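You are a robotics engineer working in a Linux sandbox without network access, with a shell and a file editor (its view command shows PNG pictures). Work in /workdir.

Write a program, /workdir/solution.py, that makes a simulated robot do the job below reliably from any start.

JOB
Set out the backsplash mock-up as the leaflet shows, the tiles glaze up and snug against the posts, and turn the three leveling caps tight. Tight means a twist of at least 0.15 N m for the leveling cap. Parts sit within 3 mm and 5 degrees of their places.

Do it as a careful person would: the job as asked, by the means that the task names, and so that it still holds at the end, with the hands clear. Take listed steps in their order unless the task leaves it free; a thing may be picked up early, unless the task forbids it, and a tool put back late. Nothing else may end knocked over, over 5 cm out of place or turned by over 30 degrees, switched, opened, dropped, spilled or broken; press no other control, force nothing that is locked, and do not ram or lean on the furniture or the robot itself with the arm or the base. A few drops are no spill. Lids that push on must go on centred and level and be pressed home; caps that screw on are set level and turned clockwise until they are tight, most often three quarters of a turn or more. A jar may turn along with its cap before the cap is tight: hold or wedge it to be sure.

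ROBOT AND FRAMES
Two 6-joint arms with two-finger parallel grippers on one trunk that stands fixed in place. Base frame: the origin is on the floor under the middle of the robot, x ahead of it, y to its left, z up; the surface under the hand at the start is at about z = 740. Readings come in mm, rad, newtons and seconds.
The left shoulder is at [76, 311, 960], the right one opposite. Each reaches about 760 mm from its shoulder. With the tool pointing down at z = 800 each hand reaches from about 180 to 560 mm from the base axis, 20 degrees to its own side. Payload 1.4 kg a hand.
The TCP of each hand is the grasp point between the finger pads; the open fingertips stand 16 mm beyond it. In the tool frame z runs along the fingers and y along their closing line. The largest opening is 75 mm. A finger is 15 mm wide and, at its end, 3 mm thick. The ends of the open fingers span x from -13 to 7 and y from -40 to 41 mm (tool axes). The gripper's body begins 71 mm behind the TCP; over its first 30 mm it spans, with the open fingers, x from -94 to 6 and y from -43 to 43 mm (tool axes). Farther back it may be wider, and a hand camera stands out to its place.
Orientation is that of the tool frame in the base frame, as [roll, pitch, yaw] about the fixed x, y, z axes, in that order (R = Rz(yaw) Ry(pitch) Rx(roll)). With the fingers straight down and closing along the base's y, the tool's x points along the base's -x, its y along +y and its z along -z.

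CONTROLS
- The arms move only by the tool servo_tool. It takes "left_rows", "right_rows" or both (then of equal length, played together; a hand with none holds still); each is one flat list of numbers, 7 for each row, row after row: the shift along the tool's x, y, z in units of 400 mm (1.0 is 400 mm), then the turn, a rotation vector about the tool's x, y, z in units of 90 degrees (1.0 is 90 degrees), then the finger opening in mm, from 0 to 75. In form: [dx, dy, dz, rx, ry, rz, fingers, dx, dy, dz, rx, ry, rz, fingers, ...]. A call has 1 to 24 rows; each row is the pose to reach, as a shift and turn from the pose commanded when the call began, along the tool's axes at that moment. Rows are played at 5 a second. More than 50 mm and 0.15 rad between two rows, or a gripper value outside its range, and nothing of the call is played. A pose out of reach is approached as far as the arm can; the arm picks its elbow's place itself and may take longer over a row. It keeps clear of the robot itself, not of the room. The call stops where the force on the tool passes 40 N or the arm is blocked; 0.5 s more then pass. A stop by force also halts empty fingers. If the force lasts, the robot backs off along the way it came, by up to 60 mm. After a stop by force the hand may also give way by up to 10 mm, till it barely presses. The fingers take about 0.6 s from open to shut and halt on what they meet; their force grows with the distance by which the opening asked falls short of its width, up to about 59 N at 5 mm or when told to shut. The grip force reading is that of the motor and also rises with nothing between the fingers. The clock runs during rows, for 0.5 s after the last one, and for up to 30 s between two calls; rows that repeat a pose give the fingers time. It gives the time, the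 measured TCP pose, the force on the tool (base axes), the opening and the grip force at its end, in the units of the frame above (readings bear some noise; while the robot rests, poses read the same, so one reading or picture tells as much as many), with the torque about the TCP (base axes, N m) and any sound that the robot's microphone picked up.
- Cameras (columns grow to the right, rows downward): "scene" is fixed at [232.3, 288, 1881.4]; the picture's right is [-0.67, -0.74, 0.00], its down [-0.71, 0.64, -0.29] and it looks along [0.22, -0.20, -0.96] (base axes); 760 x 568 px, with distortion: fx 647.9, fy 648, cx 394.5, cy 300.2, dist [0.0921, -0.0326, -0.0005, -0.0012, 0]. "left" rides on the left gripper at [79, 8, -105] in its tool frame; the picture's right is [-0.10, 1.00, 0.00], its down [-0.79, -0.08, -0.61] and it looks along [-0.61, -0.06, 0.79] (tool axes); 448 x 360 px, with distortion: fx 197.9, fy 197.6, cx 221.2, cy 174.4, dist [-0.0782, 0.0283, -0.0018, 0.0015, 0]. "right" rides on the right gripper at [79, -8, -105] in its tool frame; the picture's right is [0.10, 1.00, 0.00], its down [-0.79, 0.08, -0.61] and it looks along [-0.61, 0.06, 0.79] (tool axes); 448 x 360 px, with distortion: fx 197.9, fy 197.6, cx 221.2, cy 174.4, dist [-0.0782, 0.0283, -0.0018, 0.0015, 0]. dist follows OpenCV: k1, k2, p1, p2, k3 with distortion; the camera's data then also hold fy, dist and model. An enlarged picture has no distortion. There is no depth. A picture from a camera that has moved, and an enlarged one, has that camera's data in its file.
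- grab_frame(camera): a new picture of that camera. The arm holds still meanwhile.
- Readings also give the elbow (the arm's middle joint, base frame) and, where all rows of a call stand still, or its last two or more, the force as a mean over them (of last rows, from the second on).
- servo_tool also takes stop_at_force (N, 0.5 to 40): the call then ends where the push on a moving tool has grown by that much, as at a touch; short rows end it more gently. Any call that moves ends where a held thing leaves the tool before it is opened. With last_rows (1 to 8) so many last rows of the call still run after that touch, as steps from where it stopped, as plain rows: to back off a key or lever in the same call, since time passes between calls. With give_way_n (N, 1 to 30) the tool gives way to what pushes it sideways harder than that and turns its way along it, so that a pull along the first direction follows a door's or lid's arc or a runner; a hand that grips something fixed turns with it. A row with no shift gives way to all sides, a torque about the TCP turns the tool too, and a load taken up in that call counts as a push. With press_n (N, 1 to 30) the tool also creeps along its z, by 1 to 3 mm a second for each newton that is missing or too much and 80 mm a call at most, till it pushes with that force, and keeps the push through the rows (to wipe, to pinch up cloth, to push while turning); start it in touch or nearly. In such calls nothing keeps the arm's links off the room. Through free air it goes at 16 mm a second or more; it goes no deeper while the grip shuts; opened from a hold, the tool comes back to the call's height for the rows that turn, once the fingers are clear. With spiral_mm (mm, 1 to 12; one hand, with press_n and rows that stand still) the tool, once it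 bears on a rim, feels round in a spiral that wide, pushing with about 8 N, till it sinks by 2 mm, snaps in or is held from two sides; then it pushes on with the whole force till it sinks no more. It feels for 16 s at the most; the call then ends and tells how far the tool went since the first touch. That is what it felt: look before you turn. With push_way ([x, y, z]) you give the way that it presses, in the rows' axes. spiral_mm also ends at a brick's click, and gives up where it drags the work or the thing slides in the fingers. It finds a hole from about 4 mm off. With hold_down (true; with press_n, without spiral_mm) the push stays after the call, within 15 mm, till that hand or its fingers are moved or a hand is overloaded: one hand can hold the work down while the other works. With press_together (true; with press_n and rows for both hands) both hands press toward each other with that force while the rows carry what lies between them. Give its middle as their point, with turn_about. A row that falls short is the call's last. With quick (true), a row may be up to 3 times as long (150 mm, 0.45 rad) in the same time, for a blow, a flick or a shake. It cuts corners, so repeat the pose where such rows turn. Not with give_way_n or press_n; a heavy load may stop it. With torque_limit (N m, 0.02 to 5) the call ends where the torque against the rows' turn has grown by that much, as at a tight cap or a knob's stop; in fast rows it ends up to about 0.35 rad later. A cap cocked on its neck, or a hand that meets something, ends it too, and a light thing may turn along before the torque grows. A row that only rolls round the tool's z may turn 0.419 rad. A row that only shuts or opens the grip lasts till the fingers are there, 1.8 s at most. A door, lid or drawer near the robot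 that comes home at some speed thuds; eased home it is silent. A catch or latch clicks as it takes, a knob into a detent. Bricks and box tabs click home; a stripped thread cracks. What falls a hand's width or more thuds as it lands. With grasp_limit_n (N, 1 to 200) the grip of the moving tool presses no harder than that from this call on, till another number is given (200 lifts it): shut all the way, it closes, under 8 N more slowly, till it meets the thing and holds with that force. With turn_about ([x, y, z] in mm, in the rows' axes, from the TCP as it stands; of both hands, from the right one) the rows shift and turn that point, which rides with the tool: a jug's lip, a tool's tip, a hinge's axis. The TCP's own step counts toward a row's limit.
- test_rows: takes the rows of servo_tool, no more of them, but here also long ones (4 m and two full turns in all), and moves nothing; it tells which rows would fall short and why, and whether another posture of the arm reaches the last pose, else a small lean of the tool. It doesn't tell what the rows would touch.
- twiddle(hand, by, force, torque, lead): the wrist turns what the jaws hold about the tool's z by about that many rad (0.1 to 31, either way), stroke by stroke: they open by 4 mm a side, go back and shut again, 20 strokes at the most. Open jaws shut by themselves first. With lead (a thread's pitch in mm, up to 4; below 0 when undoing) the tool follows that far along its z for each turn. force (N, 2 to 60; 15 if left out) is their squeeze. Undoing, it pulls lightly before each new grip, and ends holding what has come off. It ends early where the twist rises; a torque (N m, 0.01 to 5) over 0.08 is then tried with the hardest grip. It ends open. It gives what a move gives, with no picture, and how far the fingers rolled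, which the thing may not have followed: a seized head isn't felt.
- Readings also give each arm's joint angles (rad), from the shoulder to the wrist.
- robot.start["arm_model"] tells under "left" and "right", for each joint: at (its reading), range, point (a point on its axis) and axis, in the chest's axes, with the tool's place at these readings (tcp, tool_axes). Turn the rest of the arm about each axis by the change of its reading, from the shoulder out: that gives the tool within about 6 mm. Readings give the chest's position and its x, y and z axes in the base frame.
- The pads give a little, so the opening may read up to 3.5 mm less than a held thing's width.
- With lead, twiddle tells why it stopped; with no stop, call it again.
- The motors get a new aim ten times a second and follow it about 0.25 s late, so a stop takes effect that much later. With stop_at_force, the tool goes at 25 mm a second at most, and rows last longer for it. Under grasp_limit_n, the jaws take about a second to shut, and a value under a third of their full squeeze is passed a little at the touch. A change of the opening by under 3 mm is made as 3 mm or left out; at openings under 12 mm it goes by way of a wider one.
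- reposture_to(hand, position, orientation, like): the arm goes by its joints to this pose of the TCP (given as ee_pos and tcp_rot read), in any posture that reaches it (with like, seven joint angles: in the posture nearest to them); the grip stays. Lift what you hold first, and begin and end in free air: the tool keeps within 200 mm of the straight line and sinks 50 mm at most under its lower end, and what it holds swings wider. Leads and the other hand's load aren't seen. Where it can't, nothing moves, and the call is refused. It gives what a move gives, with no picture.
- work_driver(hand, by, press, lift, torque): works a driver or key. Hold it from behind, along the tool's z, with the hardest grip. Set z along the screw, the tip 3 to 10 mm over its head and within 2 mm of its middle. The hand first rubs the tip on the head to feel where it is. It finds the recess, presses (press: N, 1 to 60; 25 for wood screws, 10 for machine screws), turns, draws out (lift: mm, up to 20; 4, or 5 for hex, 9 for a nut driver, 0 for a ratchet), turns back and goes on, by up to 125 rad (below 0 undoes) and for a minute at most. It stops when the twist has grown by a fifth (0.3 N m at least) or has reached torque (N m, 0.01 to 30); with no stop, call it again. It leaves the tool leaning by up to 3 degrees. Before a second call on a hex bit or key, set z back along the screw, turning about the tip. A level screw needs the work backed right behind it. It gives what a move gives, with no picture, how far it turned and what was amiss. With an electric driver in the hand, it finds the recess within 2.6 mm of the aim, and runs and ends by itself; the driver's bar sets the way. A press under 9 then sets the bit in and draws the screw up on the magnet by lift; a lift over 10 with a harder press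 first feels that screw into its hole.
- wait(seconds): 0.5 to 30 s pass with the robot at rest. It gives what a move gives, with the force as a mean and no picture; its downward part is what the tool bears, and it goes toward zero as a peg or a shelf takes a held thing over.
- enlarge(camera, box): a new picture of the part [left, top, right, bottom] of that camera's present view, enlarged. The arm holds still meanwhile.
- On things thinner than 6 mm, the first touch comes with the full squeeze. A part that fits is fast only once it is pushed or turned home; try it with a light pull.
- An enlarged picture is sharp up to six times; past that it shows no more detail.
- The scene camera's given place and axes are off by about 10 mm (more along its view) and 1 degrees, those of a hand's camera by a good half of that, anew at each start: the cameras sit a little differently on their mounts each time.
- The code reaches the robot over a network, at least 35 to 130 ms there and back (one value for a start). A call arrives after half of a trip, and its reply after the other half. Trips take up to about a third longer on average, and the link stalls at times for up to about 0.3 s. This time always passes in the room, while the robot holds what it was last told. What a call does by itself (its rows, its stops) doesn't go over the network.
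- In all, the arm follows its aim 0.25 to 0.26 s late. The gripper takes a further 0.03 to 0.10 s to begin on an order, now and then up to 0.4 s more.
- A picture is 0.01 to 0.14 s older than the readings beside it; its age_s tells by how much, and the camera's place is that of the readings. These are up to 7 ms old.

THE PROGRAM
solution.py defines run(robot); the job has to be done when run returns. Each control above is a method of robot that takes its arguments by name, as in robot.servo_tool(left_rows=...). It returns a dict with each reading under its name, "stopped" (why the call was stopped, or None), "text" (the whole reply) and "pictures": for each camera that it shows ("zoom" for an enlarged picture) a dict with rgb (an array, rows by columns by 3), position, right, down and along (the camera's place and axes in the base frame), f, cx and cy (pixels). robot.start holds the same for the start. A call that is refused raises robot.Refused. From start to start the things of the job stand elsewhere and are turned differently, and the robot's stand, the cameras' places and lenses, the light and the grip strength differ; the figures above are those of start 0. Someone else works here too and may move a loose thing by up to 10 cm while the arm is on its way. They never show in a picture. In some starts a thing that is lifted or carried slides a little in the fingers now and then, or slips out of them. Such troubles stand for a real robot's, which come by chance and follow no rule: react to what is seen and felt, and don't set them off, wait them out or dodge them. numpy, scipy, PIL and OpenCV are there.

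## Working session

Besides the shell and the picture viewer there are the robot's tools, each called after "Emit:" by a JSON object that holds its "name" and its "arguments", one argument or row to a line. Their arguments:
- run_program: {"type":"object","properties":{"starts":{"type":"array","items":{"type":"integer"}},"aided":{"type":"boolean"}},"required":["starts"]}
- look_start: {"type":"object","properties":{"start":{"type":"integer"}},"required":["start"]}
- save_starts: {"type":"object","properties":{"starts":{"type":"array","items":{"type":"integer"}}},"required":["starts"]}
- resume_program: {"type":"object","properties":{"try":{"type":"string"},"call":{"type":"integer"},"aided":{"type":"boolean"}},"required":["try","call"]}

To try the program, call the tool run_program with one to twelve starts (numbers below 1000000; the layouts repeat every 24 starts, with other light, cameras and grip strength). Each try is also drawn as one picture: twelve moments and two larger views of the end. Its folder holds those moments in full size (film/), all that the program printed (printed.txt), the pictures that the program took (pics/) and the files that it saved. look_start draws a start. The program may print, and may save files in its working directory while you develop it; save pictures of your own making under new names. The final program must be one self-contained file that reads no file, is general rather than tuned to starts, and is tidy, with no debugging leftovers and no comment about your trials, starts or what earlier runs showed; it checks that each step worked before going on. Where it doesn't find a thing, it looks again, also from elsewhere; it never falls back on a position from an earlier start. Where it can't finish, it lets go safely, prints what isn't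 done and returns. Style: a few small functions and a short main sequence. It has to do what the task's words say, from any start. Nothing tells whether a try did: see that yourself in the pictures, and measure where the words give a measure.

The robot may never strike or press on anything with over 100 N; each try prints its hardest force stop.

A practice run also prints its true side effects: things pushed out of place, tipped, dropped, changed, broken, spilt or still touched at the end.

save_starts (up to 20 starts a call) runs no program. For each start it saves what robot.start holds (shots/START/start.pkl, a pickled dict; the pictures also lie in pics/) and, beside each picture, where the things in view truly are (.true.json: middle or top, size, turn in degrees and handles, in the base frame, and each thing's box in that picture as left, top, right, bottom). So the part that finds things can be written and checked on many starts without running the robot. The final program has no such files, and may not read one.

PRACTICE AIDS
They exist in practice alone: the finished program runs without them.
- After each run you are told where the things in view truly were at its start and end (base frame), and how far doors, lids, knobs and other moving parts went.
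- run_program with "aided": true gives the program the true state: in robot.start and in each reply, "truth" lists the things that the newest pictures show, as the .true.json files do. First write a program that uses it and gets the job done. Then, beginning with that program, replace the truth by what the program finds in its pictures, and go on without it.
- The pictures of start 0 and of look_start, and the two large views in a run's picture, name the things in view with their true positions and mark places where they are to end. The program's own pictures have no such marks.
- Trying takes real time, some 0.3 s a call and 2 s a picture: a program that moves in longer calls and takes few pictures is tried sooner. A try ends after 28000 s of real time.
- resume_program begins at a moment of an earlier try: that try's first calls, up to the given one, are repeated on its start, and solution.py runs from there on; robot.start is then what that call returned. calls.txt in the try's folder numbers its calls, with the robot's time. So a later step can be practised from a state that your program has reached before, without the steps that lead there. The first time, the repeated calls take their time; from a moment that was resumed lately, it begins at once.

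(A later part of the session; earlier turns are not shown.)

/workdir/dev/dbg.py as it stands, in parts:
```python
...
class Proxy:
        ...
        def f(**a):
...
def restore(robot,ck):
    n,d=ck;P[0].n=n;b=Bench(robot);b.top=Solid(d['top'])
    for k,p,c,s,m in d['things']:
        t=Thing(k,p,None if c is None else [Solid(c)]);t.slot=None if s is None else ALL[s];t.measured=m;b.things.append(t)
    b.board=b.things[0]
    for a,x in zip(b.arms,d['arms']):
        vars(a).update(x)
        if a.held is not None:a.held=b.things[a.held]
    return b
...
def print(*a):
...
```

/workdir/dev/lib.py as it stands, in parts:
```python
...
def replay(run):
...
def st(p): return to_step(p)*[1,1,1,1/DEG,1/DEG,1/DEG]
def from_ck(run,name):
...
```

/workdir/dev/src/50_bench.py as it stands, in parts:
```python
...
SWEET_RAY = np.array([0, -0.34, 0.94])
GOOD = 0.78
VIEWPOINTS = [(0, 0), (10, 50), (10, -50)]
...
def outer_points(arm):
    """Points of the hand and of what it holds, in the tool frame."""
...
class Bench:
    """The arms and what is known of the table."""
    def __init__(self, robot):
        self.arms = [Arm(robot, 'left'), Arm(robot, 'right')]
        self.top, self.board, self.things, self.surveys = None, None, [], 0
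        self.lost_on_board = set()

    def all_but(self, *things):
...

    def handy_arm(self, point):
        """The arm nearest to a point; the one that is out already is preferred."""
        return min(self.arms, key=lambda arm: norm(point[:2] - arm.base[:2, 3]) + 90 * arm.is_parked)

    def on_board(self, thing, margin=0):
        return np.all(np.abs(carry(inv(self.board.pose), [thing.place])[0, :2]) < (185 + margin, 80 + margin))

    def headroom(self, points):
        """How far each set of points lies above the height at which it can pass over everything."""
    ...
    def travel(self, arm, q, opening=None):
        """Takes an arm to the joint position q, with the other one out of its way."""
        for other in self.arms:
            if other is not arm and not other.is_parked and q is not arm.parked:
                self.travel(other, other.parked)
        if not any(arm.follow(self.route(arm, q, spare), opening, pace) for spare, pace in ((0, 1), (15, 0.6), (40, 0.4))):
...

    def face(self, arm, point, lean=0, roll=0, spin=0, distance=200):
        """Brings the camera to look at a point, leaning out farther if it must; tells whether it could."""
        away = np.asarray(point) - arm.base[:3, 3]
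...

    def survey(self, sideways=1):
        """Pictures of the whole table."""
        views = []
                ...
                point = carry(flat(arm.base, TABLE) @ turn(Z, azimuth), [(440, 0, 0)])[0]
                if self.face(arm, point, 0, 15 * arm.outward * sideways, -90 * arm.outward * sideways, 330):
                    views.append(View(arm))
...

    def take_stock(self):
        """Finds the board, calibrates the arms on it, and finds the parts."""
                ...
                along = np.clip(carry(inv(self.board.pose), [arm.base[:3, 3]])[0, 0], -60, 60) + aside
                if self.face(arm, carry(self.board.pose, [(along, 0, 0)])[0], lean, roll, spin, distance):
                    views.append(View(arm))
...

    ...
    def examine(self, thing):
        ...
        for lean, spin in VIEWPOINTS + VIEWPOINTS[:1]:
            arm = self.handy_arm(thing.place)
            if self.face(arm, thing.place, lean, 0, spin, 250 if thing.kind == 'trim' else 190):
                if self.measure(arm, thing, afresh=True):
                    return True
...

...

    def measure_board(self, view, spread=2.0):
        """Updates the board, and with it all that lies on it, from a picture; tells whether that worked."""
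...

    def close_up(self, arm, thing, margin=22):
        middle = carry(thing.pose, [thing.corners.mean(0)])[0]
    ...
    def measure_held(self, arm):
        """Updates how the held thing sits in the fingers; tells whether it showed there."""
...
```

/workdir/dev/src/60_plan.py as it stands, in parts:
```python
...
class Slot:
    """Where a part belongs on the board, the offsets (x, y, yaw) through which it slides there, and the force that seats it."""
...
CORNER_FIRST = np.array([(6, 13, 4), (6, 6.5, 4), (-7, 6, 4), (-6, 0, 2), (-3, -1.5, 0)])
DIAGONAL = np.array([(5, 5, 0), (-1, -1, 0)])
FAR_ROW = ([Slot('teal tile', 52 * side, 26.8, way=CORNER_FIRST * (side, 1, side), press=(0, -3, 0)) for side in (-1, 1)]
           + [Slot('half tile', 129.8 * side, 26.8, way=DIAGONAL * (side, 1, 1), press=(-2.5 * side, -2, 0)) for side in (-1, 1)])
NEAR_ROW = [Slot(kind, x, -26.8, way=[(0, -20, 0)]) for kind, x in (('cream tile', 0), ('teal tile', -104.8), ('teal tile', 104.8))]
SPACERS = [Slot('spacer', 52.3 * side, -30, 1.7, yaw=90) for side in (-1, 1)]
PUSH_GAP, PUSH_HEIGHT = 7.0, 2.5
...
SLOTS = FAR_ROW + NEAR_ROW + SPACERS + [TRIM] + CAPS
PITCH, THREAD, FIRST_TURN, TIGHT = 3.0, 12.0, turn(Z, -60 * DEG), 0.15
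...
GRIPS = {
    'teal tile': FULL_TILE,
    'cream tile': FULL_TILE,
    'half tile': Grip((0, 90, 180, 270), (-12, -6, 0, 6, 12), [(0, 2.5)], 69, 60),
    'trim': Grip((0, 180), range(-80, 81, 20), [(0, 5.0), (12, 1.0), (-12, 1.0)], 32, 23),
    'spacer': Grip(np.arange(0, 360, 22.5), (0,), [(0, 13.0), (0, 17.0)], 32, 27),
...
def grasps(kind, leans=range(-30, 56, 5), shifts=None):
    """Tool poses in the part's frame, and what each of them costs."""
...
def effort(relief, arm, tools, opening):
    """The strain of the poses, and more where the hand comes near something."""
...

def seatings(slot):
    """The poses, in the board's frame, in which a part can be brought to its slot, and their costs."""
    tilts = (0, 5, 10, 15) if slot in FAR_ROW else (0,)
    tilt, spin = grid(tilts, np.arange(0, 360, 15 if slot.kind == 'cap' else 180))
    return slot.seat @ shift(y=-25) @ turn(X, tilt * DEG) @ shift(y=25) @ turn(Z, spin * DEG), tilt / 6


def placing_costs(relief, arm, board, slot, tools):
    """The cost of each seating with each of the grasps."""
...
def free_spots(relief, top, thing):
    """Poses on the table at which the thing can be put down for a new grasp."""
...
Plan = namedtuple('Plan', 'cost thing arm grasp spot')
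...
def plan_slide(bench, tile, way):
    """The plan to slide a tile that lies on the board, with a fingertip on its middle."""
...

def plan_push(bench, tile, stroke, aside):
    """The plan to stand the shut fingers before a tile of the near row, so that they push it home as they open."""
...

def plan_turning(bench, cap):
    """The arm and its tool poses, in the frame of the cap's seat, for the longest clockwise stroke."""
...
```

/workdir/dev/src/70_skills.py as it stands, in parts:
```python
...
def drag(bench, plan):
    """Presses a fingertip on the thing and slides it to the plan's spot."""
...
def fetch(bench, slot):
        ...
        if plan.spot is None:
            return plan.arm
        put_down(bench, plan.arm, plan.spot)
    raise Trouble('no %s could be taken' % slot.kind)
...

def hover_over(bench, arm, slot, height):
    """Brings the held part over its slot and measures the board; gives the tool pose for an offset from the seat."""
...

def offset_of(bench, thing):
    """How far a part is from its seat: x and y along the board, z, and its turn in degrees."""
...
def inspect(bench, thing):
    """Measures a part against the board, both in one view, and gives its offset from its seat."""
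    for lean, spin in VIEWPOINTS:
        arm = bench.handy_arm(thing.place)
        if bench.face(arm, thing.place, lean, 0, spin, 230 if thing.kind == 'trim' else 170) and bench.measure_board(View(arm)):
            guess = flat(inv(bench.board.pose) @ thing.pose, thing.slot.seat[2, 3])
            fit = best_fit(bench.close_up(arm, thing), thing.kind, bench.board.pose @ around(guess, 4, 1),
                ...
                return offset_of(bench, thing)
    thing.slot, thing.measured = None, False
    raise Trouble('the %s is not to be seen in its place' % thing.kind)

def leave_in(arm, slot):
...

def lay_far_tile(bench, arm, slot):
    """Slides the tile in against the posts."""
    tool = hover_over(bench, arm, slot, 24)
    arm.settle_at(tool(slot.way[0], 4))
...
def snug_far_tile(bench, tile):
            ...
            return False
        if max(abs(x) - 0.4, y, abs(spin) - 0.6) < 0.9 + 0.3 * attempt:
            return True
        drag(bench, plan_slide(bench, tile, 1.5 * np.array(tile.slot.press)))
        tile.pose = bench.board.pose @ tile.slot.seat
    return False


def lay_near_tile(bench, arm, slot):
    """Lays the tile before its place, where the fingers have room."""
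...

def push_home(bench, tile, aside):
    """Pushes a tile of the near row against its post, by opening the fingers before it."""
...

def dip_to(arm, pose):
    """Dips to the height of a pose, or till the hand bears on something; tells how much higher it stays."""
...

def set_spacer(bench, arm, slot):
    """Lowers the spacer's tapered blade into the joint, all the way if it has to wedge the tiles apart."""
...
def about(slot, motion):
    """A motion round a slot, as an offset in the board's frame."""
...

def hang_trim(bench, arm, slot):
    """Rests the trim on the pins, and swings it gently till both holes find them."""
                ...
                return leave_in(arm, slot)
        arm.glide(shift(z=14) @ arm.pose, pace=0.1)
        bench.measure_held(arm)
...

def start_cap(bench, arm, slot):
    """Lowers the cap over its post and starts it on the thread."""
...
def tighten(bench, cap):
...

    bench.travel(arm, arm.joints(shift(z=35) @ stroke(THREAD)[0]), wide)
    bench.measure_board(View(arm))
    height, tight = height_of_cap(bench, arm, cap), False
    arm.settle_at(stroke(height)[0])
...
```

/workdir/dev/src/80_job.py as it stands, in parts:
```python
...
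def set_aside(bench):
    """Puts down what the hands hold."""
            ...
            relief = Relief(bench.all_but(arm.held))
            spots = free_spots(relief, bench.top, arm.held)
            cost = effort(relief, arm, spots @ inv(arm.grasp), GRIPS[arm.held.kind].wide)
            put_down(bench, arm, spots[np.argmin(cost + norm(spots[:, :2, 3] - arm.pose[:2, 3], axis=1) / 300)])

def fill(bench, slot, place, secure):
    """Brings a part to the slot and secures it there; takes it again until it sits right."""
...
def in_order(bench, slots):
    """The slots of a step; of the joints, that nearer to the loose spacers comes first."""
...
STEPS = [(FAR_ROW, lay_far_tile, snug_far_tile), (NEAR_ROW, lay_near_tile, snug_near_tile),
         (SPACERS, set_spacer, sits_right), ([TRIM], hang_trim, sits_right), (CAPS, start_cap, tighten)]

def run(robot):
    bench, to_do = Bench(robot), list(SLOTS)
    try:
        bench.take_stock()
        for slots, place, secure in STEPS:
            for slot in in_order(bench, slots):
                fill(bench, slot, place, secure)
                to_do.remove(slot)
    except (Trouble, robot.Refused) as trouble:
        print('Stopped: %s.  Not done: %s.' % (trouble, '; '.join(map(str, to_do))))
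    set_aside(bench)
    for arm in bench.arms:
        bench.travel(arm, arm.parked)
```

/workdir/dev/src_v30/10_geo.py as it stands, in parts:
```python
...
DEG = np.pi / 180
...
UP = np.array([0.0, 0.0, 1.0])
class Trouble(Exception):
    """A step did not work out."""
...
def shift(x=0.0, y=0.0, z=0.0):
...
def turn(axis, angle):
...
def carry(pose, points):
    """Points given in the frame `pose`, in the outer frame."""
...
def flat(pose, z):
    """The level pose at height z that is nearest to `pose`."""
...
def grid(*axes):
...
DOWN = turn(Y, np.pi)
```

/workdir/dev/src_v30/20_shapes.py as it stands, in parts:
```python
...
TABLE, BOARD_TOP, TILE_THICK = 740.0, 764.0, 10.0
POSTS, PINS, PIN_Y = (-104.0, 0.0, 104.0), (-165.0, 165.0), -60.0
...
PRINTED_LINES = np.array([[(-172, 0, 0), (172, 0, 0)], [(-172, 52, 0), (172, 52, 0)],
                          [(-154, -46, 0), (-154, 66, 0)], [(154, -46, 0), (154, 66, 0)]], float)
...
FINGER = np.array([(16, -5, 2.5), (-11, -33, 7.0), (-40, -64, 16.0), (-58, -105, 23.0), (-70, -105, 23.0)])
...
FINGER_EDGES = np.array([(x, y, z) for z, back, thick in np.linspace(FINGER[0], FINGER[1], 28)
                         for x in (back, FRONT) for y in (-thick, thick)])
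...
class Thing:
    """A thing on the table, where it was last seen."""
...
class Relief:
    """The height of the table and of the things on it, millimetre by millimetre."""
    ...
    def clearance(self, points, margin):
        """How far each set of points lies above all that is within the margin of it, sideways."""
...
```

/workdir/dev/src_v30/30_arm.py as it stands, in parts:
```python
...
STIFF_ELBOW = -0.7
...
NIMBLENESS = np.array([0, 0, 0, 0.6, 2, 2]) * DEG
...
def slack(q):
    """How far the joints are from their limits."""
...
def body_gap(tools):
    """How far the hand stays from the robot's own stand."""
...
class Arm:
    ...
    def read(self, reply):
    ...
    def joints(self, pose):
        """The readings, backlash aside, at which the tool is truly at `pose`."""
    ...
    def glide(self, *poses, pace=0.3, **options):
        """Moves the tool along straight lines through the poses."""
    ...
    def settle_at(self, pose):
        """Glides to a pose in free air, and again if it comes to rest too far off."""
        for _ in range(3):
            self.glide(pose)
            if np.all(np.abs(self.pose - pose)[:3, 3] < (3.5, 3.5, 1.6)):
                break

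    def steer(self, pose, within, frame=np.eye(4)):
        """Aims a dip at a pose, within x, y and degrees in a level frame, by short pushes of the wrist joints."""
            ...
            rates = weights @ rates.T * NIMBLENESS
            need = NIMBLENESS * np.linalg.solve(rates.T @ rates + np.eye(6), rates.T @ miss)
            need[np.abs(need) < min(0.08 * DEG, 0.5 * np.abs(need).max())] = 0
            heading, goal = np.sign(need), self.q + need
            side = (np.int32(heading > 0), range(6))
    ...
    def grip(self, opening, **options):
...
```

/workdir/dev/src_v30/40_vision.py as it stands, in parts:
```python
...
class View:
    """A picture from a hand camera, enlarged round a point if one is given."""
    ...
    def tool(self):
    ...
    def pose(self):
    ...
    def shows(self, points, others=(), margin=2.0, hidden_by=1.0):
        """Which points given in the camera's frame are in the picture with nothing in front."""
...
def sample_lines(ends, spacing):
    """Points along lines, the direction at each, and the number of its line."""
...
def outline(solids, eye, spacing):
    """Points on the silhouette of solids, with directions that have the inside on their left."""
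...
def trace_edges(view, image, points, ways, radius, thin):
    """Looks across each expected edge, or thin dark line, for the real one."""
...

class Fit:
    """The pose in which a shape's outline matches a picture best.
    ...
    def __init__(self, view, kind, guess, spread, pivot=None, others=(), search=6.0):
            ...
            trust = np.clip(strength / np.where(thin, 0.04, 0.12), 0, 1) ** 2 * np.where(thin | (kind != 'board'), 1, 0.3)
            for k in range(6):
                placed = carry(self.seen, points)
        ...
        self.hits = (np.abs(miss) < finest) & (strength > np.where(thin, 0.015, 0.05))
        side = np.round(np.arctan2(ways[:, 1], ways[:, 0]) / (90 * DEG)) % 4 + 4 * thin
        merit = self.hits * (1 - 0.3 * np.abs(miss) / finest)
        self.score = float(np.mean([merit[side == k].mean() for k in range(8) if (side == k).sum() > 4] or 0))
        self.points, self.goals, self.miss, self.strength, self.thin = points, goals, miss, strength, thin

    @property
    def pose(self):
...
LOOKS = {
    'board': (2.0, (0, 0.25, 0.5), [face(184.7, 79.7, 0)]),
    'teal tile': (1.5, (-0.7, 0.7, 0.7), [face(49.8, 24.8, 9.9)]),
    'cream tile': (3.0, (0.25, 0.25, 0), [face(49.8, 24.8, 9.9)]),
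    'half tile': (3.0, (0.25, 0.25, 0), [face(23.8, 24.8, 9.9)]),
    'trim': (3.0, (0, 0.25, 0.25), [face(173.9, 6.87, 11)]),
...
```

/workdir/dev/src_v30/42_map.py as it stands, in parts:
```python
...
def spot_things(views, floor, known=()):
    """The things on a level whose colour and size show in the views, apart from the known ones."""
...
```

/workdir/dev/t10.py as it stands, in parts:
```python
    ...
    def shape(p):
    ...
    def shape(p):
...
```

```bash
cd /workdir/dev; cp -r src src_v32; python3 - <<'E'
import re
def sub(f,a,b,n=1):
    s=open('src/'+f).read(); assert s.count(a)>=1,(f,a); 
    assert n!=1 or s.count(a)==1,(f,a,s.count(a))
    open('src/'+f,'w').write(s.replace(a,b))
# ---- arm
sub('30_arm.py','''        """Glides to a pose in free air, and again if it comes to rest too far off."""
        for _ in range(3):
            self.glide(pose)
            if np.all(np.abs(self.pose - pose)[:3, 3] < (3.5, 3.5, 1.6)):
                break
''','''        """Glides down to a pose in free air; if it comes to rest too far off, it rises and allows for that."""
        aim = pose
        for leeway in (1, 1.3, 1.6, 2):
            self.glide(aim)
            miss = (self.pose - pose)[:3, 3]
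            if np.all(np.abs(miss) < leeway * np.array([3.5, 3.5, 1.8])):
                return
            aim = shift(*-0.7 * miss.clip(-6, (6, 6, 3))) @ aim
            self.glide(shift(z=16) @ aim)
        raise Trouble('the %s hand does not come to rest where it should' % self.side)
''')
sub('30_arm.py','''            need = NIMBLENESS * np.linalg.solve(rates.T @ rates + np.eye(6), rates.T @ miss)
''','''            need = NIMBLENESS * np.linalg.solve(rates.T @ rates + np.eye(6), rates.T @ miss)
            need /= max(1, np.abs(need).max() / (2.5 * DEG))
''')
# ---- bench
sub('50_bench.py','''        """Takes an arm to the joint position q, with the other one out of its way."""
''','''        """Takes an arm to the joint position q, with the other one out of its way."""
        if slack(q) < -0.02:
            raise Trouble('the %s arm cannot reach there' % arm.side)
''')
s=open('src/50_bench.py').read()
a=s.index('    def face(self');b=s.index('    def survey(')
s=s[:a]+'''    def face(self, point, lean=0, roll=0, spin=0, distance=200, arms=None):
        """Brings a camera to look at a point, as nearly in the given way as it can; gives its arm, or None."""
        tilt, twist, farther = grid(np.arange(-40, 62, 4), (0, 40, -40, 80, -80), (0, 50))
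        best = np.inf, None, None
        for arm in arms or self.arms:
            away, relief = (point - arm.base[:3, 3])[:2], Relief(self.all_but(arm.held))
            tools = (turn(Z, np.arctan2(away[1], away[0])) @ turn(Y, -(lean + tilt) * DEG)
                     @ turn(X, roll * DEG) @ turn(Z, (spin + twist) * DEG) @ DOWN)
            tools[:, :3, 3] = point - carry(tools @ arm.camera, SWEET_RAY * (distance + farther)[:, None, None])[:, 0]
            q, placed = arm.joints(tools), carry(tools, outer_points(arm))
            fine = (slack(q) > 0) & (q[:, 2] > STIFF_ELBOW) & (self.headroom(placed) > -8) & (body_gap(tools) > 8)
            cost = np.abs(tilt) + 1.5 * np.abs(twist) + farther + norm(away) / 4 + 22 * arm.is_parked
            cost[~fine | (relief.clearance(placed, 20) < 0)] = np.inf
            best = min(best, (cost.min(), arm, q[cost.argmin()]), key=lambda choice: choice[0])
        _, arm, q = best
        if arm:
            self.travel(arm, q, None if arm.held else 75)
        return arm

'''+s[b:]
a=s.index('    def handy_arm(');b=s.index('    def on_board(')
s=s[:a]+s[b:]
open('src/50_bench.py','w').write(s)
sub('50_bench.py','self.face(arm, point, 0, 15 * arm.outward * sideways, -90 * arm.outward * sideways, 330)','self.face(point, 0, 15 * arm.outward * sideways, -90 * arm.outward * sideways, 330, [arm])')
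sub('50_bench.py','self.face(arm, carry(self.board.pose, [(along, 0, 0)])[0], lean, roll, spin, distance)','self.face(carry(self.board.pose, [(along, 0, 0)])[0], lean, roll, spin, distance, [arm])')
sub('50_bench.py','''            arm = self.handy_arm(thing.place)
            if self.face(arm, thing.place, lean, 0, spin, 250 if thing.kind == 'trim' else 190):
''','''            arm = self.face(thing.place, lean, 0, spin, 250 if thing.kind == 'trim' else 190)
            if arm:
''')
sub('70_skills.py','''        arm = bench.handy_arm(thing.place)
        if bench.face(arm, thing.place, lean, 0, spin, 230 if thing.kind == 'trim' else 170) and bench.measure_board(View(arm)):
''','''        arm = bench.face(thing.place, lean, 0, spin, 230 if thing.kind == 'trim' else 170)
        if arm and bench.measure_board(View(arm)):
''')
E
grep -n "handy_arm\|\.face(" src/* dbg.py
```

```text
src/50_bench.py:92:                if self.face(point, 0, 15 * arm.outward * sideways, -90 * arm.outward * sideways, 330, [arm]):
src/50_bench.py:111:                if self.face(carry(self.board.pose, [(along, 0, 0)])[0], lean, roll, spin, distance, [arm]):
src/50_bench.py:139:            arm = self.face(thing.place, lean, 0, spin, 250 if thing.kind == 'trim' else 190)
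src/70_skills.py:104:        arm = bench.face(thing.place, lean, 0, spin, 230 if thing.kind == 'trim' else 170)
```

```bash
cd /workdir/dev; python3 - <<'E'
s=open('src/40_vision.py').read()
a=s.index('class Fit:');b=s.index('            for k in range(6):')
s=s[:a]+'''def sight_edges(view, kind, seen, offset, others, radius, scale):
    """Points on the outline of a shape that sits at `offset` in the frame `seen`, and where the picture has them."""
    power, tint, solids = LOOKS[kind]
    points, ways = outline(solids, inv(seen @ offset)[:3, 3], max(0.7, 3.5 / scale))
    thin = np.zeros(len(points), bool)
    if kind == 'board' and radius < 7 * scale:
        marks = sample_lines(PRINTED_LINES, 3.5 / scale)
        points, ways = np.vstack([points, marks[0]]), np.vstack([ways, marks[1]])
        thin = np.append(thin, np.ones(len(marks[0]), bool))
    points, ways = carry(offset, points), ways @ offset[:3, :3].T
    keep = view.shows(carry(seen, points), others, 2.0 + 0.3 * radius / scale, 3.0 if kind == 'board' else 0.3)
    if keep.sum() < 12:
        return None
    points, ways, thin = points[keep], ways[keep], thin[keep]
    image = (((view.rgb + 10) / 120) ** power - 1) @ np.float32(tint) / power
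    goals, normals, strength = trace_edges(view, image, carry(seen, points), ways @ seen[:3, :3].T, radius, thin)
    trust = np.clip(strength / np.where(thin, 0.04, 0.12), 0, 1) ** 2 * np.where(thin | (kind != 'board'), 1, 0.3)
    return points, ways, thin, goals, normals, strength, trust


class Fit:
    """The pose in which a shape's outline matches a picture best.

    `spread` tells how far the guess may be off, as shifts and turns in the frame `pivot`.
    `landmarks` are things that are fixed to the shape.
    """

    def __init__(self, view, kind, guess, spread, pivot=None, others=(), search=6.0, landmarks=()):
        self.view = view
        camera = view.pose
        pivot = inv(camera) @ (flat(guess, guess[2, 3]) if pivot is None else pivot)
        lever = inv(pivot) @ inv(camera) @ guess
        step, self.seen, self.score = np.zeros(6), pivot @ lever, 0.0
        scale = view.f / max(abs(self.seen[2, 3] if kind != 'board' else norm(inv(self.seen)[2, 3]) * 1.2), 60)
        finest = max(1.5, 0.7 * scale)
        for radius in [r for r in search * scale * 0.6 ** np.arange(8) if r > finest] + [finest, finest]:
            sights = [sight_edges(view, part.kind, self.seen, inv(guess) @ part.pose, others, radius, scale)
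                      for part in [Thing(kind, guess), *landmarks]]
            if not sights[0]:
                return
            points, ways, thin, goals, normals, strength, trust = map(np.concatenate, zip(*filter(None, sights)))
'''+s[b:]
s=s.replace('''        side = np.round(np.arctan2(ways[:, 1], ways[:, 0]) / (90 * DEG)) % 4 + 4 * thin
''','''        side = np.round(np.arctan2(ways[:, 1], ways[:, 0]) / (90 * DEG)) % 4 + 4 * thin
        side[len(sights[0][0]):] = -1
''')
s=s.replace('''        self.points, self.goals, self.miss, self.strength, self.thin = points, goals, miss, strength, thin
''','''        self.points = points
''')
open('src/40_vision.py','w').write(s)
E
cat > t31.py <<'E'
# board x error with/without landmarks, in views taken while laying near tiles
from lib import *
import time
for run in sys.argv[1:]:
    L,CK,get=replay(run)
    b=from_ck(run,'3');n0=CK['3'][0];n1=CK['6'][0] if '6' in CK else 9999
    far=[t for t in b.things if t.slot]
    rel=[inv(b.board.pose)@t.pose for t in far]
    print(run,[st(r)[[0,1,5]] for r in rel])
    for l in L:
        if l[0]=='fit' and l[2]=='board' and n0<l[1]<n1:
            v=get(l[1]);G=l[5]
            th=[Thing(t.kind,G@r) for t,r in zip(far,rel)]
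            lm=[Thing(t.kind,G@flat(shift(t.slot.seat[0,3],r[1,3])@turn(Z,0.),0)) for t,r in zip(far,rel) if t.kind=='teal tile']
            held=[Thing('teal tile',v.tool@shift(z=11)@DOWN@shift(z=-7))] if v.width<60 and v.width>40 else []
            out=[]
            for m in ((),lm,th):
                t0=time.time();f=Fit(v,'board',G,2*np.array([1,1,1,.003,.003,.004]),pivot=flat(v.tool,BOARD_TOP),others=th+held,search=4,landmarks=m)
                out.append('%.2f %s'%(f.score,(inv(G)@f.pose@inv(G)@flat(v.tool,BOARD_TOP)-inv(G)@flat(v.tool,BOARD_TOP))[:3,3].round(1)))
            print(l[1],'w%.0f'%v.width,(inv(G)@v.tool)[:3,3].round(0),*out,'%.2fs'%(time.time()-t0))
E
python3 t31.py 032_start1 032_start3
```

```text
032_start1 [array([ -52.94,   27.5 , -179.24]), array([52.25, 27.14, -0.62]), array([-130.78,   26.64,    0.65]), array([130.1 ,  26.47,  -0.29])]
245 w49 [-34. -51.  39.] 0.92 [ 0.2 -0.4  0.8] 0.92 [ 0.2 -0.4  0.7] 0.92 [ 0.8 -0.4  0.7] 0.39s
248 w49 [-35. -49.  17.] 0.91 [ 0.   0.1 -0.3] 0.88 [-0.4  0.2 -0.2] 0.93 [ 0.1  0.1 -0.1] 0.40s
254 w75 [ 18. -40.  62.] 0.92 [-0.9 -0.6  0.3] 0.92 [-0.7 -0.6  0.1] 0.90 [-0.4  0.2 -0.9] 0.39s
257 w0 [ -5. -79.  62.] 0.96 [-0.8  0.8 -0.4] 0.96 [-0.2  1.  -0.7] 0.96 [-0.7  1.  -0.6] 0.29s
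263 w75 [ 16. -24.  62.] 0.89 [ 1.2 -1.3  0.8] 0.89 [ 2.  -1.3  0.5] 0.89 [ 2.8 -1.2  0.2] 0.38s
266 w0 [  3. -59.  62.] 0.90 [-0.4  0.8 -0.6] 0.89 [ 0.4  1.  -0.6] 0.89 [ 0.1  0.9 -0.6] 0.26s
274 w75 [ 15. -24.  60.] 0.88 [-0.3 -0.2  0. ] 0.88 [ 0.2 -0.2 -0.2] 0.88 [ 1.1 -0.1 -0.5] 0.39s
277 w0 [  1. -59.  62.] 0.90 [-0.2  0.7 -0.2] 0.90 [ 0.6  0.9 -0.2] 0.90 [ 0.2  0.9 -0.3] 0.29s
285 w75 [ 14. -24.  60.] 0.89 [ 0.2 -0.4  0. ] 0.90 [ 0.6 -0.5 -0.2] 0.88 [ 1.4 -0.3 -0.5] 0.38s
288 w0 [  1. -59.  57.] 0.93 [-0.1  0.5 -0.3] 0.91 [ 0.6  0.8 -0.3] 0.91 [ 0.1  0.7 -0.3] 0.36s
296 w75 [ 14. -24.  56.] 0.90 [ 0.7 -1.3  0.9] 0.90 [ 1.6 -1.3  0.5] 0.90 [ 2.3 -1.1  0.1] 0.39s
320 w49 [-28. -47.  42.] 0.89 [-0.5  0.8  0.3] 0.88 [-0.5  1.2  0. ] 0.88 [-0.6  1.2 -0.2] 0.38s
324 w49 [-28. -48.  18.] 0.92 [-0.   0.2 -1.2] 0.89 [ 0.3  0.4 -1. ] 0.91 [ 0.1  0.4 -1.2] 0.37s
330 w75 [-16. -37.  65.] 0.90 [ 0.8 -0.8  1.1] 0.90 [-0.2 -0.6  0.5] 0.86 [-0.  -0.1 -0.2] 0.30s
333 w0 [  4. -81.  61.] 0.95 [-0.   0.6 -0.6] 0.94 [-0.8  0.6 -0.6] 0.94 [-0.1  0.7 -0.5] 0.29s
340 w75 [-19. -15.  63.] 0.92 [ 0.8 -0.6  0.4] 0.91 [-0.1 -0.5 -0.1] 0.90 [-0.1 -0.2 -0.6] 0.31s
343 w0 [  1. -61.  58.] 0.87 [-0.9  0.9 -0.2] 0.98 [-1.8  0.9 -0.3] 0.96 [-1.2  1.  -0.3] 0.29s
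351 w75 [-19. -14.  63.] 0.93 [1.2 0.1 0.3] 0.93 [ 0.5  0.1 -0. ] 0.92 [ 0.4  0.4 -0.4] 0.32s
354 w0 [  2. -61.  60.] 0.89 [-0.3  0.3 -0.6] 0.89 [-1.4  0.5 -0.5] 0.88 [-0.8  0.5 -0.6] 0.19s
363 w75 [-18. -15.  62.] 0.91 [ 0.2 -0.7  0.9] 0.90 [-1.  -0.7  0.4] 0.88 [-0.8 -0.3 -0.2] 0.33s
366 w0 [  1. -61.  60.] 0.87 [-1.   0.3 -0.9] 0.85 [-2.   0.4 -0.8] 0.84 [-1.4  0.4 -0.8] 0.25s
373 w75 [-17. -15.  61.] 0.92 [ 1.3 -0.2  0.2] 0.91 [ 0.3 -0.1 -0.3] 0.91 [ 0.3  0.1 -0.8] 0.32s
386 w49 [-115.  -50.   37.] 0.84 [-3.1  2.1 -0.9] 0.86 [-3.3  1.7 -0.7] 0.83 [-2.6  2.3 -1.1] 0.48s
386 w49 [-115.  -50.   37.] 0.84 [-3.1  2.1 -0.9] 0.86 [-3.3  1.7 -0.7] 0.83 [-2.6  2.3 -1.1] 0.48s
390 w49 [-114.  -48.   19.] 0.79 [-0.1 -1.5 -0.6] 0.81 [-0.1 -1.3 -0.8] 0.82 [-0.  -1.1 -1.1] 0.43s
394 w75 [-82. -26.  56.] 0.87 [ 2.  -1.  -0.1] 0.87 [ 2.  -1.1 -0.3] 0.86 [ 2.4 -1.1 -0.2] 0.25s
405 w49 [-76. -47.  41.] 0.89 [0.4 0.4 0.3] 0.87 [ 0.4  0.5 -0.1] 0.89 [0.5 0.5 0.3] 0.33s
410 w49 [-77. -49.  20.] 0.72 [ 0.3 -0.2 -0.4] 0.68 [ 0.3 -0.1 -0.9] 0.70 [ 0.5 -0.1 -0.5] 0.32s
416 w75 [-83. -28.  56.] 0.91 [-0.4  0.2  0.9] 0.92 [-0.5  0.3  0.6] 0.90 [-0.2  0.2  0.8] 0.25s
419 w0 [-108.  -81.   60.] 0.87 [-0.5  0.2  0.5] 0.94 [-0.2  0.5 -0.2] 0.85 [ 0.   0.4 -0.1] 0.25s
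427 w75 [-83. -10.  56.] 0.92 [ 0.5 -0.5 -0.7] 0.91 [ 0.5 -0.5 -0.8] 0.89 [ 0.9 -0.6 -0.5] 0.26s
430 w0 [-104.  -60.   59.] 0.94 [ 0.5  0.3 -0.2] 0.95 [ 0.6  0.4 -0.6] 0.93 [ 0.9  0.4 -0.5] 0.25s
438 w75 [-83. -11.  55.] 0.94 [-0.4 -0.4  0.1] 0.93 [-0.4 -0.5 -0. ] 0.92 [-0.  -0.5  0.2] 0.25s
441 w0 [-106.  -60.   60.] 0.96 [0.  0.8 0.6] 0.95 [0.1 0.9 0.1] 0.94 [0.4 0.9 0.2] 0.26s
451 w75 [-83. -11.  56.] 0.93 [ 0.4 -0.4 -0.2] 0.93 [ 0.3 -0.4 -0.4] 0.93 [ 0.5 -0.5 -0.2] 0.25s
454 w0 [-107.  -60.   60.] 0.96 [-0.4  0.5 -0.1] 0.95 [-0.3  0.6 -0.5] 0.94 [-0.1  0.6 -0.4] 0.19s
464 w75 [-82. -10.  56.] 0.93 [ 0.8 -0.8  0.2] 0.93 [ 0.8 -0.8  0. ] 0.93 [ 1.1 -0.8  0.3] 0.30s
487 w49 [-91. -49.  40.] 0.95 [-1.2  0.3  0.4] 0.94 [-1.2  0.4  0.1] 0.94 [-1.1  0.3  0.5] 0.31s
490 w49 [-90. -50.  19.] 0.85 [ 0.8 -0.4 -0.1] 0.84 [ 0.7 -0.4 -0.4] 0.84 [ 0.9 -0.5 -0. ] 0.37s
497 w75 [-84. -29.  54.] 0.91 [0.3 0.3 0.2] 0.91 [ 0.2  0.3 -0.2] 0.91 [ 0.5  0.3 -0. ] 0.29s
500 w0 [-107.  -80.   60.] 0.85 [0.9 0.1 0.1] 0.86 [ 1.   0.3 -0.4] 0.80 [ 1.4  0.2 -0. ] 0.29s
509 w75 [-84.  -9.  56.] 0.92 [-0.7  0.6 -0.3] 0.92 [-0.8  0.6 -0.6] 0.91 [-0.4  0.5 -0.3] 0.30s
532 w49 [ 83. -50.  37.] 0.97 [-0.5  2.5  0.4] 0.97 [-2.1  2.6  0.9] 0.98 [-2.1  2.6  0.8] 0.48s
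537 w49 [ 84. -48.  20.] 0.58 [-0.   0.7  2.3] 0.53 [ 0.6 -1.5 -0.4] 0.55 [ 0.5 -1.6 -0.4] 0.49s
544 w75 [ 88. -24.  61.] 0.86 [ 1.3 -1.1 -0.7] 0.86 [ 1.5 -1.  -1. ] 0.86 [ 1.5 -1.  -1. ] 0.30s
547 w0 [108. -78.  60.] 0.81 [-1.   0.5 -0.1] 0.85 [-1.1  0.7 -0.2] 0.87 [-1.3  0.8 -0.2] 0.31s
554 w75 [87. -3. 60.] 0.76 [ 0.3 -0.9  0.2] 0.76 [ 0.4 -0.9  0.2] 0.76 [ 0.3 -0.9  0.3] 0.31s
032_start3 [array([52.54, 27.06,  0.  ]), array([-51.62,  27.09,   0.12]), array([129.42,  27.17,   0.42]), array([-130.49,   26.88,    0.99])]
267 w49 [-24. -46.  42.] 0.91 [-0.  -0.8  2.2] 0.90 [ 1.2 -0.9  2.2] 0.87 [ 0.9 -1.   1.9] 0.53s
271 w49 [-22. -46.  25.] 0.78 [ 0.   0.6 -0.2] 0.76 [ 1.4  0.7 -0.1] 0.80 [ 0.6  0.5 -0.3] 0.49s
275 w75 [ 28. -47.  67.] 0.95 [-0.7 -0.5 -0.5] 0.95 [-0.  -0.5 -0.9] 0.94 [-0.5 -0.5 -1. ] 0.30s
285 w49 [ 27. -47.  42.] 0.84 [ 0.  0. -0.] 0.90 [ 1.1  0.3 -1. ] 0.88 [ 0.7  0.3 -1.3] 0.36s
288 w49 [ 26. -46.  19.] 0.91 [ 0.4 -0.1  0.2] 0.91 [ 1.  -0.1 -0. ] 0.90 [ 0.4 -0.2 -0.1] 0.41s
299 w75 [ 27. -46.  66.] 0.94 [-0.2 -0.3 -0. ] 0.94 [ 0.4 -0.3 -0.4] 0.94 [-0.1 -0.3 -0.5] 0.30s
302 w0 [ -3. -78.  62.] 0.92 [-0.2 -0.4  0.7] 0.91 [ 0.9 -0.2 -0.5] 0.91 [ 0.3 -0.2 -0.8] 0.30s
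310 w75 [ 27. -26.  64.] 0.87 [-0.4  0.  -0.8] 0.90 [ 0.2 -0.1 -1.2] 0.89 [-0.2 -0.2 -1.2] 0.31s
351 w50 [-92. -46.  42.] 0.80 [1.  0.4 1.1] 0.78 [1.  0.3 1. ] 0.77 [0.9 0.4 0.4] 0.37s
354 w50 [-90. -47.  20.] 0.88 [ 0.2  0.2 -0.2] 0.85 [ 0.2  0.1 -0.3] 0.82 [-0.1  0.  -0.8] 0.41s
364 w75 [-77. -49.  66.] 0.90 [ 0.6 -0.5 -0.7] 0.90 [ 0.6 -0.6 -0.9] 0.87 [ 0.5 -0.6 -1.4] 0.29s
367 w0 [-107.  -78.   61.] 0.84 [-0.2 -0.9  1.4] 0.83 [-0.1 -0.7  0.7] 0.82 [ 0.1 -0.5 -0.2] 0.30s
373 w75 [-79. -26.  64.] 0.96 [-1.4  1.8 -1.2] 0.86 [-0.4  1.7 -1.5] 0.92 [-0.6  1.6 -1.7] 0.31s
400 w49 [ 80. -46.  41.] 0.81 [-0.1  0.9 -0.2] 0.80 [-0.5  0.9 -0.5] 0.79 [-1.2  0.7 -0.4] 0.48s
405 w49 [ 80. -46.  22.] 0.79 [ 0.  -0.7 -0.1] 0.78 [ 0.1 -0.9 -0.6] 0.80 [-0.5 -0.9 -0.7] 0.47s
410 w75 [118. -45.  71.] 0.85 [-1.1 -0.1 -0.5] 0.84 [-0.5 -0.1 -0.8] 0.83 [-0.6 -0.2 -1. ] 0.29s
413 w0 [ 99. -77.  61.] 0.84 [-0.8 -0.8 -0. ] 0.83 [ 0.2 -0.6 -0.8] 0.82 [-0.1 -0.7 -0.9] 0.36s
420 w75 [118. -24.  70.] 0.79 [ 0.6  0.7 -0.2] 0.79 [ 1.4  0.7 -0.6] 0.79 [ 1.2  0.6 -0.7] 0.34s
423 w0 [104. -60.  59.] 0.74 [-0.1 -0.2  0.7] 0.76 [ 1.  -0.2 -0.2] 0.75 [ 0.8 -0.3 -0.4] 0.35s
431 w75 [123. -25.  73.] 0.81 [-0.   0.5 -0.5] 0.81 [ 0.7  0.4 -0.9] 0.78 [ 0.4  0.2 -1. ] 0.27s
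```

```bash
cd /workdir/dev; cat > ed.py <<'E'
def sub(f,a,b,n=1):
    f='/workdir/dev/'+(f if '/' in f or not f[0].isdigit() else 'src/'+f)
    s=open(f).read(); assert s.count(a)==n,(f,a,s.count(a))
    open(f,'w').write(s.replace(a,b))
def cut(f,a,b,new):
    f='/workdir/dev/'+(f if '/' in f or not f[0].isdigit() else 'src/'+f)
    s=open(f).read(); i=s.index(a); j=s.index(b,i+1) if b else len(s)
    open(f,'w').write(s[:i]+new+s[j:])
E
python3 - <<'E'
from ed import *
cut('50_bench.py','    def measure_board(','    def close_up(','''    def move_board(self, pose):
        for thing in self.things:
            if thing.slot:
                thing.pose = pose @ inv(self.board.pose) @ thing.pose
        self.board.pose = pose

    def measure_board(self, arm):
        """Updates the board, and with it all that lies on it, from a picture; tells whether that worked."""
        view, screens = View(arm), [thing for thing in self.things if thing.slot or thing is arm.held]
        landmarks = [thing for thing in screens if thing.slot in self.done and thing.slot in BETWEEN_POSTS]
        for scale, needed in ((1, GOOD - 0.08), (4, GOOD)):
            fit = Fit(view, 'board', self.board.pose, scale * np.array([2, 2, 2, 0.006, 0.006, 0.008]),
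                      flat(view.tool, BOARD_TOP), screens, 4 * scale, landmarks)
            if fit.score > needed:
                self.move_board(fit.pose)
                return True
        return False

    def locate_board(self):
        """Makes sure of the board's place from a view of the whole of it, if need be after a new survey."""
        was = self.board.pose
        for lean, spin in VIEWPOINTS:
            arm = self.face(self.board.place, lean, 0, spin, 250)
            if arm and self.measure_board(arm):
                if norm((self.board.pose - was)[:2, 3]) > 12:
                    raise Trouble('the board has moved')
                return
            for found in spot_things(self.survey(), TABLE):
                if found.kind == 'board':
                    self.move_board(found.pose @ turn(Z, np.pi * (found.pose[:3, X] @ was[:3, X] < 0)))
        raise Trouble('the board cannot be found')

    def hover(self, arm, tool, opening=None):
        """Brings the hand to a pose given in the board's frame, and measures the board from there."""
        for first in (True, False):
            self.travel(arm, arm.joints(self.board.pose @ tool), opening)
            if arm.held:
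                self.measure_held(arm)
            if self.measure_board(arm) or not first:
                return
            self.locate_board()

''')
sub('50_bench.py','''        self.lost_on_board = set()
''','''        self.done, self.lost_on_board = [], set()
''')
s=open('src/70_skills.py').read().replace('measure_board(View(arm))','measure_board(arm)');open('src/70_skills.py','w').write(s)
sub('60_plan.py','''FAR_ROW = ([Slot('teal tile', 52 * side, 26.8, way=CORNER_FIRST * (side, 1, side), press=(0, -3, 0)) for side in (-1, 1)]
           + [Slot('half tile', 129.8 * side, 26.8, way=DIAGONAL * (side, 1, 1), press=(-2.5 * side, -2, 0)) for side in (-1, 1)])
''','''BETWEEN_POSTS = [Slot('teal tile', 52 * side, 26.8, way=CORNER_FIRST * (side, 1, side), press=(0, -3, 0)) for side in (-1, 1)]
FAR_ROW = BETWEEN_POSTS + [Slot('half tile', 129.8 * side, 26.8, way=DIAGONAL * (side, 1, 1), press=(-2.5 * side, -2, 0))
                           for side in (-1, 1)]
''')
sub('60_plan.py','''def seatings(slot):''','''def symmetries(kind):
    return turn(Z, np.arange(0, 360, 15 if kind == 'cap' else 180) * DEG)


def seatings(slot):''')
sub('60_plan.py','''    tilts = (0, 5, 10, 15) if slot in FAR_ROW else (0,)
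    tilt, spin = grid(tilts, np.arange(0, 360, 15 if slot.kind == 'cap' else 180))
    return slot.seat @ shift(y=-25) @ turn(X, tilt * DEG) @ shift(y=25) @ turn(Z, spin * DEG), tilt / 6
''','''    spins = symmetries(slot.kind)
    tilt, spin = grid((0, 5, 10, 15) if slot in FAR_ROW else (0,), range(len(spins)))
    return slot.seat @ shift(y=-25) @ turn(X, tilt * DEG) @ shift(y=25) @ spins[spin], tilt / 6
''')
cut('60_plan.py','def plan_push(','def plan_turning(','''def plan_push(bench, tile, stroke, twist):
    """The plan to stand the shut fingers before a tile of the near row, so that they push it home as they open."""
    relief, plans = Relief(bench.all_but(tile)), []
    tools = grasps(tile.kind, shifts=(0,))[0]
    taper = (FINGER[1, 2] - FINGER[0, 2]) / (FINGER[0, 0] - FINGER[1, 0])
    tools = turn(Z, twist * DEG + taper * tools[:, X, Z]) @ tools
    edges = carry(tools, FINGER_EDGES)
    touching = np.abs(edges[..., Z] - (TILE_THICK - PUSH_HEIGHT)) < 1.5
    middles = (np.where(touching, edges[..., X], -99).max(1) + np.where(touching, edges[..., X], 99).min(1)) / 2
    y = (inv(bench.board.pose) @ tile.pose)[Y, 3] - 25 - PUSH_GAP
    tools = shift(tile.slot.seat[X, 3] - middles, y, PUSH_HEIGHT) @ tools
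    for arm in bench.arms:
        cost = 5 * np.abs(tools[:, X, Z]) + np.max([effort(relief, arm, bench.board.pose @ tools, opening)
                                                    for opening in (0, 2 * stroke)], 0)
        plans.append(Plan(cost.min() + arm.is_parked / 2, tile, arm, tools[cost.argmin()], None))
    return min(plans, key=lambda plan: plan.cost)


''')
sub('70_skills.py','''            return plan.arm
''','''            return plan
''')
cut('70_skills.py','def hover_over(','def offset_of(','''def hover_over(bench, plan, slot, height):
    """Brings the held part over its slot and measures the board; gives the tool pose for an offset from the seat."""
    arm, relief = plan.arm, Relief(bench.all_but(plan.thing))
    seat = seatings(slot)[0][placing_costs(relief, arm, bench.board, slot, plan.grasp[None]).argmin()]
    bench.hover(arm, shift(z=height) @ slot.way[0] @ seat @ inv(arm.grasp))

    def tool(offset=np.eye(4), z=0.0):
        return bench.board.pose @ shift(z=z) @ offset @ seat @ inv(arm.grasp)

    return arm, tool


''')
s=open('src/70_skills.py').read()
for f in('lay_far_tile','lay_near_tile','set_spacer','hang_trim','start_cap'): s=s.replace('def %s(bench, arm, slot)'%f,'def %s(bench, plan, slot)'%f)
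s=s.replace('    tool = hover_over(bench, arm, slot','    arm, tool = hover_over(bench, plan, slot')
open('src/70_skills.py','w').write(s)
sub('70_skills.py','''    thing.slot, thing.measured = None, False
    raise Trouble('the %s is not to be seen''','''    bench.locate_board()
    thing.slot, thing.measured = None, False
    raise Trouble('the %s is not to be seen''')
sub('70_skills.py','''< 0.9 + 0.3 * attempt:
            return True
''','''< 0.9 + 0.3 * attempt:
            if tile.slot in BETWEEN_POSTS:
                tile.pose = shift(*-x * bench.board.pose[:3, X]) @ tile.pose
            return True
''')
cut('70_skills.py','def push_home(','def dip_to(','''def push_home(bench, tile, twist):
    """Pushes a tile of the near row against its post, by opening the fingers before it."""
    short = -offset_of(bench, tile)[Y]
    stroke = min(PUSH_GAP + short + 5, 37.5)
    plan = plan_push(bench, tile, stroke, twist)
    if not np.isfinite(plan.cost):
        raise Trouble('%s cannot be pushed home' % tile.slot)
    arm = plan.arm
    bench.hover(arm, shift(z=40) @ plan.grasp, 0)
    arm.settle_at(bench.board.pose @ plan.grasp)
    arm.steer(bench.board.pose @ plan.grasp, (1, 1.5, 0.5), bench.board.pose)
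    arm.grip(2 * stroke)
    arm.grip(2 * stroke - 16)
    arm.glide(shift(z=30) @ arm.pose)
    tile.pose = shift(*short * bench.board.pose[:3, Y]) @ tile.pose


def snug_near_tile(bench, tile):
    """Pushes the tile home and square; tells whether it lies right, and else leaves it where the fingers can take it."""
    x, y, _, spin = inspect(bench, tile)
    if y < -9 and (abs(x) > 1.2 or abs(spin) > 4):
        return False
    twist = 0
    for attempt in range(4):
        if y > -0.9 and abs(spin) < 0.7 + 0.15 * attempt:
            break
        push_home(bench, tile, twist)
        x, y, _, spin = inspect(bench, tile)
        twist = np.clip(twist - spin, -4, 4)
    if max(abs(x), abs(y), abs(spin)) < 1.7:
        return True
    drag(bench, plan_slide(bench, tile, (0, -22, 0)))
    return False


''')
cut('70_skills.py','    for _ in range(3):\n        arm.settle_at(tool(z=13))','        arm.glide(shift(z=14) @ arm.pose, pace=0.1)','''    for _ in range(3):
        arm.settle_at(tool(z=14))
        bench.measure_board(arm)
        for along, swing in [(0, 0), (0, 2)] + [(1.5 * k * side, 2 + 0.3 * k) for k in (1, 2, 3) for side in (-1, 1)]:
            swings = turn(Z, np.array([0, 1, -1, 0]) * swing * DEG)
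            arm.glide(*tool(about(slot, shift(along) @ swings), 6.5), pace=0.1, force=-1.5 * UP)
            if carry(inv(bench.board.pose) @ arm.pose @ arm.grasp, [(x, 0, 0) for x in PINS])[:, Z].max() < 7.7:
                return leave_in(arm, slot)
''')
sub('70_skills.py','''    bench.travel(arm, arm.joints(shift(z=35) @ stroke(THREAD)[0]), wide)
    bench.measure_board(arm)
''','''    bench.hover(arm, cap.slot.seat @ shift(z=THREAD + 35) @ plan.grasp[0], wide)
''')
sub('80_job.py','''            spots = free_spots(relief, bench.top, arm.held)
            cost = effort(relief, arm, spots @ inv(arm.grasp), GRIPS[arm.held.kind].wide)
''','''            spots = np.vstack(free_spots(relief, bench.top, arm.held)[:, None] @ symmetries(arm.held.kind))
            cost = effort(relief, arm, shift(z=5) @ spots @ inv(arm.grasp), GRIPS[arm.held.kind].wide)
''')
cut('80_job.py','def run(',None,'''def run(robot):
    bench = Bench(robot)
    try:
        bench.take_stock()
        for slots, place, secure in STEPS:
            for slot in in_order(bench, slots):
                fill(bench, slot, place, secure)
                bench.done.append(slot)
    except (Trouble, robot.Refused) as trouble:
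        print('Stopped: %s.  Not done: %s.' % (trouble, '; '.join(str(slot) for slot in SLOTS if slot not in bench.done)))
    try:
        set_aside(bench)
        for arm in bench.arms:
            bench.travel(arm, arm.parked)
    except (Trouble, robot.Refused) as trouble:
        print('The arms are not parked: %s.' % trouble)
''')
sub('dbg.py',"    b.board=b.things[0]\n","    b.board=b.things[0];b.done=[t.slot for t in b.things if t.slot]\n")
sub('lib.py',"    b.board=b.things[0]\n","    b.board=b.things[0];b.done=[t.slot for t in b.things if t.slot]\n")
E
cat > t32.py <<'E'
from lib import *
# taper compensation sign check
tools=grasps('teal tile',shifts=(0,))[0];taper=4.5/27
for t in tools[[0,6,12,18,24,30]]:
    T=turn(Z,taper*t[0,2])@t
    for M in (t,T):
        n=M[:3,:3]@(0,np.sign(M[1,1]),taper);print(round(np.degrees(np.arctan2(n[0],n[1])),2),end=' ')
    print(t[:3,2])
# face feasibility
import time
for run in('032_start1','032_start2','032_start3','032_start4'):
    b=from_ck(run,'stock');got=[];b.travel=lambda a,q,o=None:got.append(q)
    t0=time.time();out=[]
    for t in b.things:
        if t.kind in GRIPS:
            r=[b.face(t.place,l,0,s,250 if t.kind=='trim' else 190) for l,s in VIEWPOINTS]
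            out.append(''.join(a.side[0] if a else '-' for a in r))
    print(run,out,(time.time()-t0)/39)
E
python3 t32.py; sed -n 1,40p p12.py
```

```text
-4.76 0.01 [-0.5   0.   -0.87]
0.0 -0.0 [ 0.  0. -1.]
4.76 -0.01 [ 0.5   0.   -0.87]
4.76 -0.01 [ 0.5  -0.   -0.87]
0.0 0.0 [-0.  0. -1.]
-4.76 0.01 [-0.5   0.   -0.87]
032_start1 ['lll', 'lll', 'lll', 'lll', 'lll', 'rrr', 'rrr', 'lll', 'rrr', 'rrr', 'rrr', 'rrr', 'rrr'] 0.061237695889595226
032_start2 ['lll', 'lll', 'lll', 'lll', 'lll', 'rrr', 'rrr', 'rrr', 'rrr', 'rrr', 'rrr', 'rrr', 'rrr'] 0.060366563307933316
032_start3 ['lll', 'lll', 'lll', 'lll', 'lll', 'rrr', 'rrr', 'rrr', 'rrr', 'rrr', 'rrr', 'rrr', 'rrr'] 0.05921001312060234
032_start4 ['lll', 'lll', 'lll', 'lll', 'lll', 'rrr', 'rrr', 'rrr', 'rrr', 'rrr', 'rrr', 'rrr', 'rrr', 'rrr'] 0.06535652356270032
def tc(b,t):
    B=[x for x in P[0].truth if 'board' in x['name']][0];C=min([x for x in P[0].truth if 'cap' in x['name']],key=lambda x:norm(np.array(x['centre'][:2])-t.place[:2]))
    return 'true',C,'B',B['centre'][:2],B['yaw']
def job(robot):
    b=resumed(robot);slot=CAPS[1];cap=[t for t in b.things if t.slot is slot][0]
    plan=plan_turning(b,cap);arm=plan.arm
    S=b.board.pose@slot.seat@plan.grasp
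    arm.glide(*S[:5]);arm.settle_at(S[4]);arm.grip(0);p0=arm.pose;C=b.board.pose@slot.seat
    for T in (0.1,.2,.3,.3,.4,.4,.5,.6,.7):
        arm.glide(C@turn(Z,-1*DEG)@inv(C)@arm.pose,force=(0,0,0,0,0,-1000*T),relax=False);r=arm.reply
        View(arm);note(T,'tw',twist_on(arm),'ft',np.array(r[arm.side+'_ft_torque'])*10,st(arm.pose@inv(p0))[5],r[arm.side+'_grip_force'],r[arm.side+'_width'],[l for l in r['text'].split('\n') if 'sound' in l or 'hear' in l]);note(*tc(b,cap))
    arm.glide(arm.pose);arm.grip(46);View(arm);note(*tc(b,cap))
def run(robot): harness(robot,job)
```

```bash
cd /workdir/runs/032_start1; ls | head -20; ls film | head -30; cat printed.txt | tail -5; tail -3 calls.txt | cut -c1-200
```

```text
calls.txt
film
film.png
log.pkl
pics
printed.txt
solution.py
00_0s.png
01_62s.png
02_130s.png
03_214s.png
04_341s.png
05_520s.png
06_835s.png
07_1036s.png
08_1276s.png
09_1574s.png
10_1940s.png
11_2355s.png
calls 1205 t 2355.2
1203 2347.1 s servo_tool
1204 2352.5 s servo_tool
1205 2355.2 s servo_tool
```

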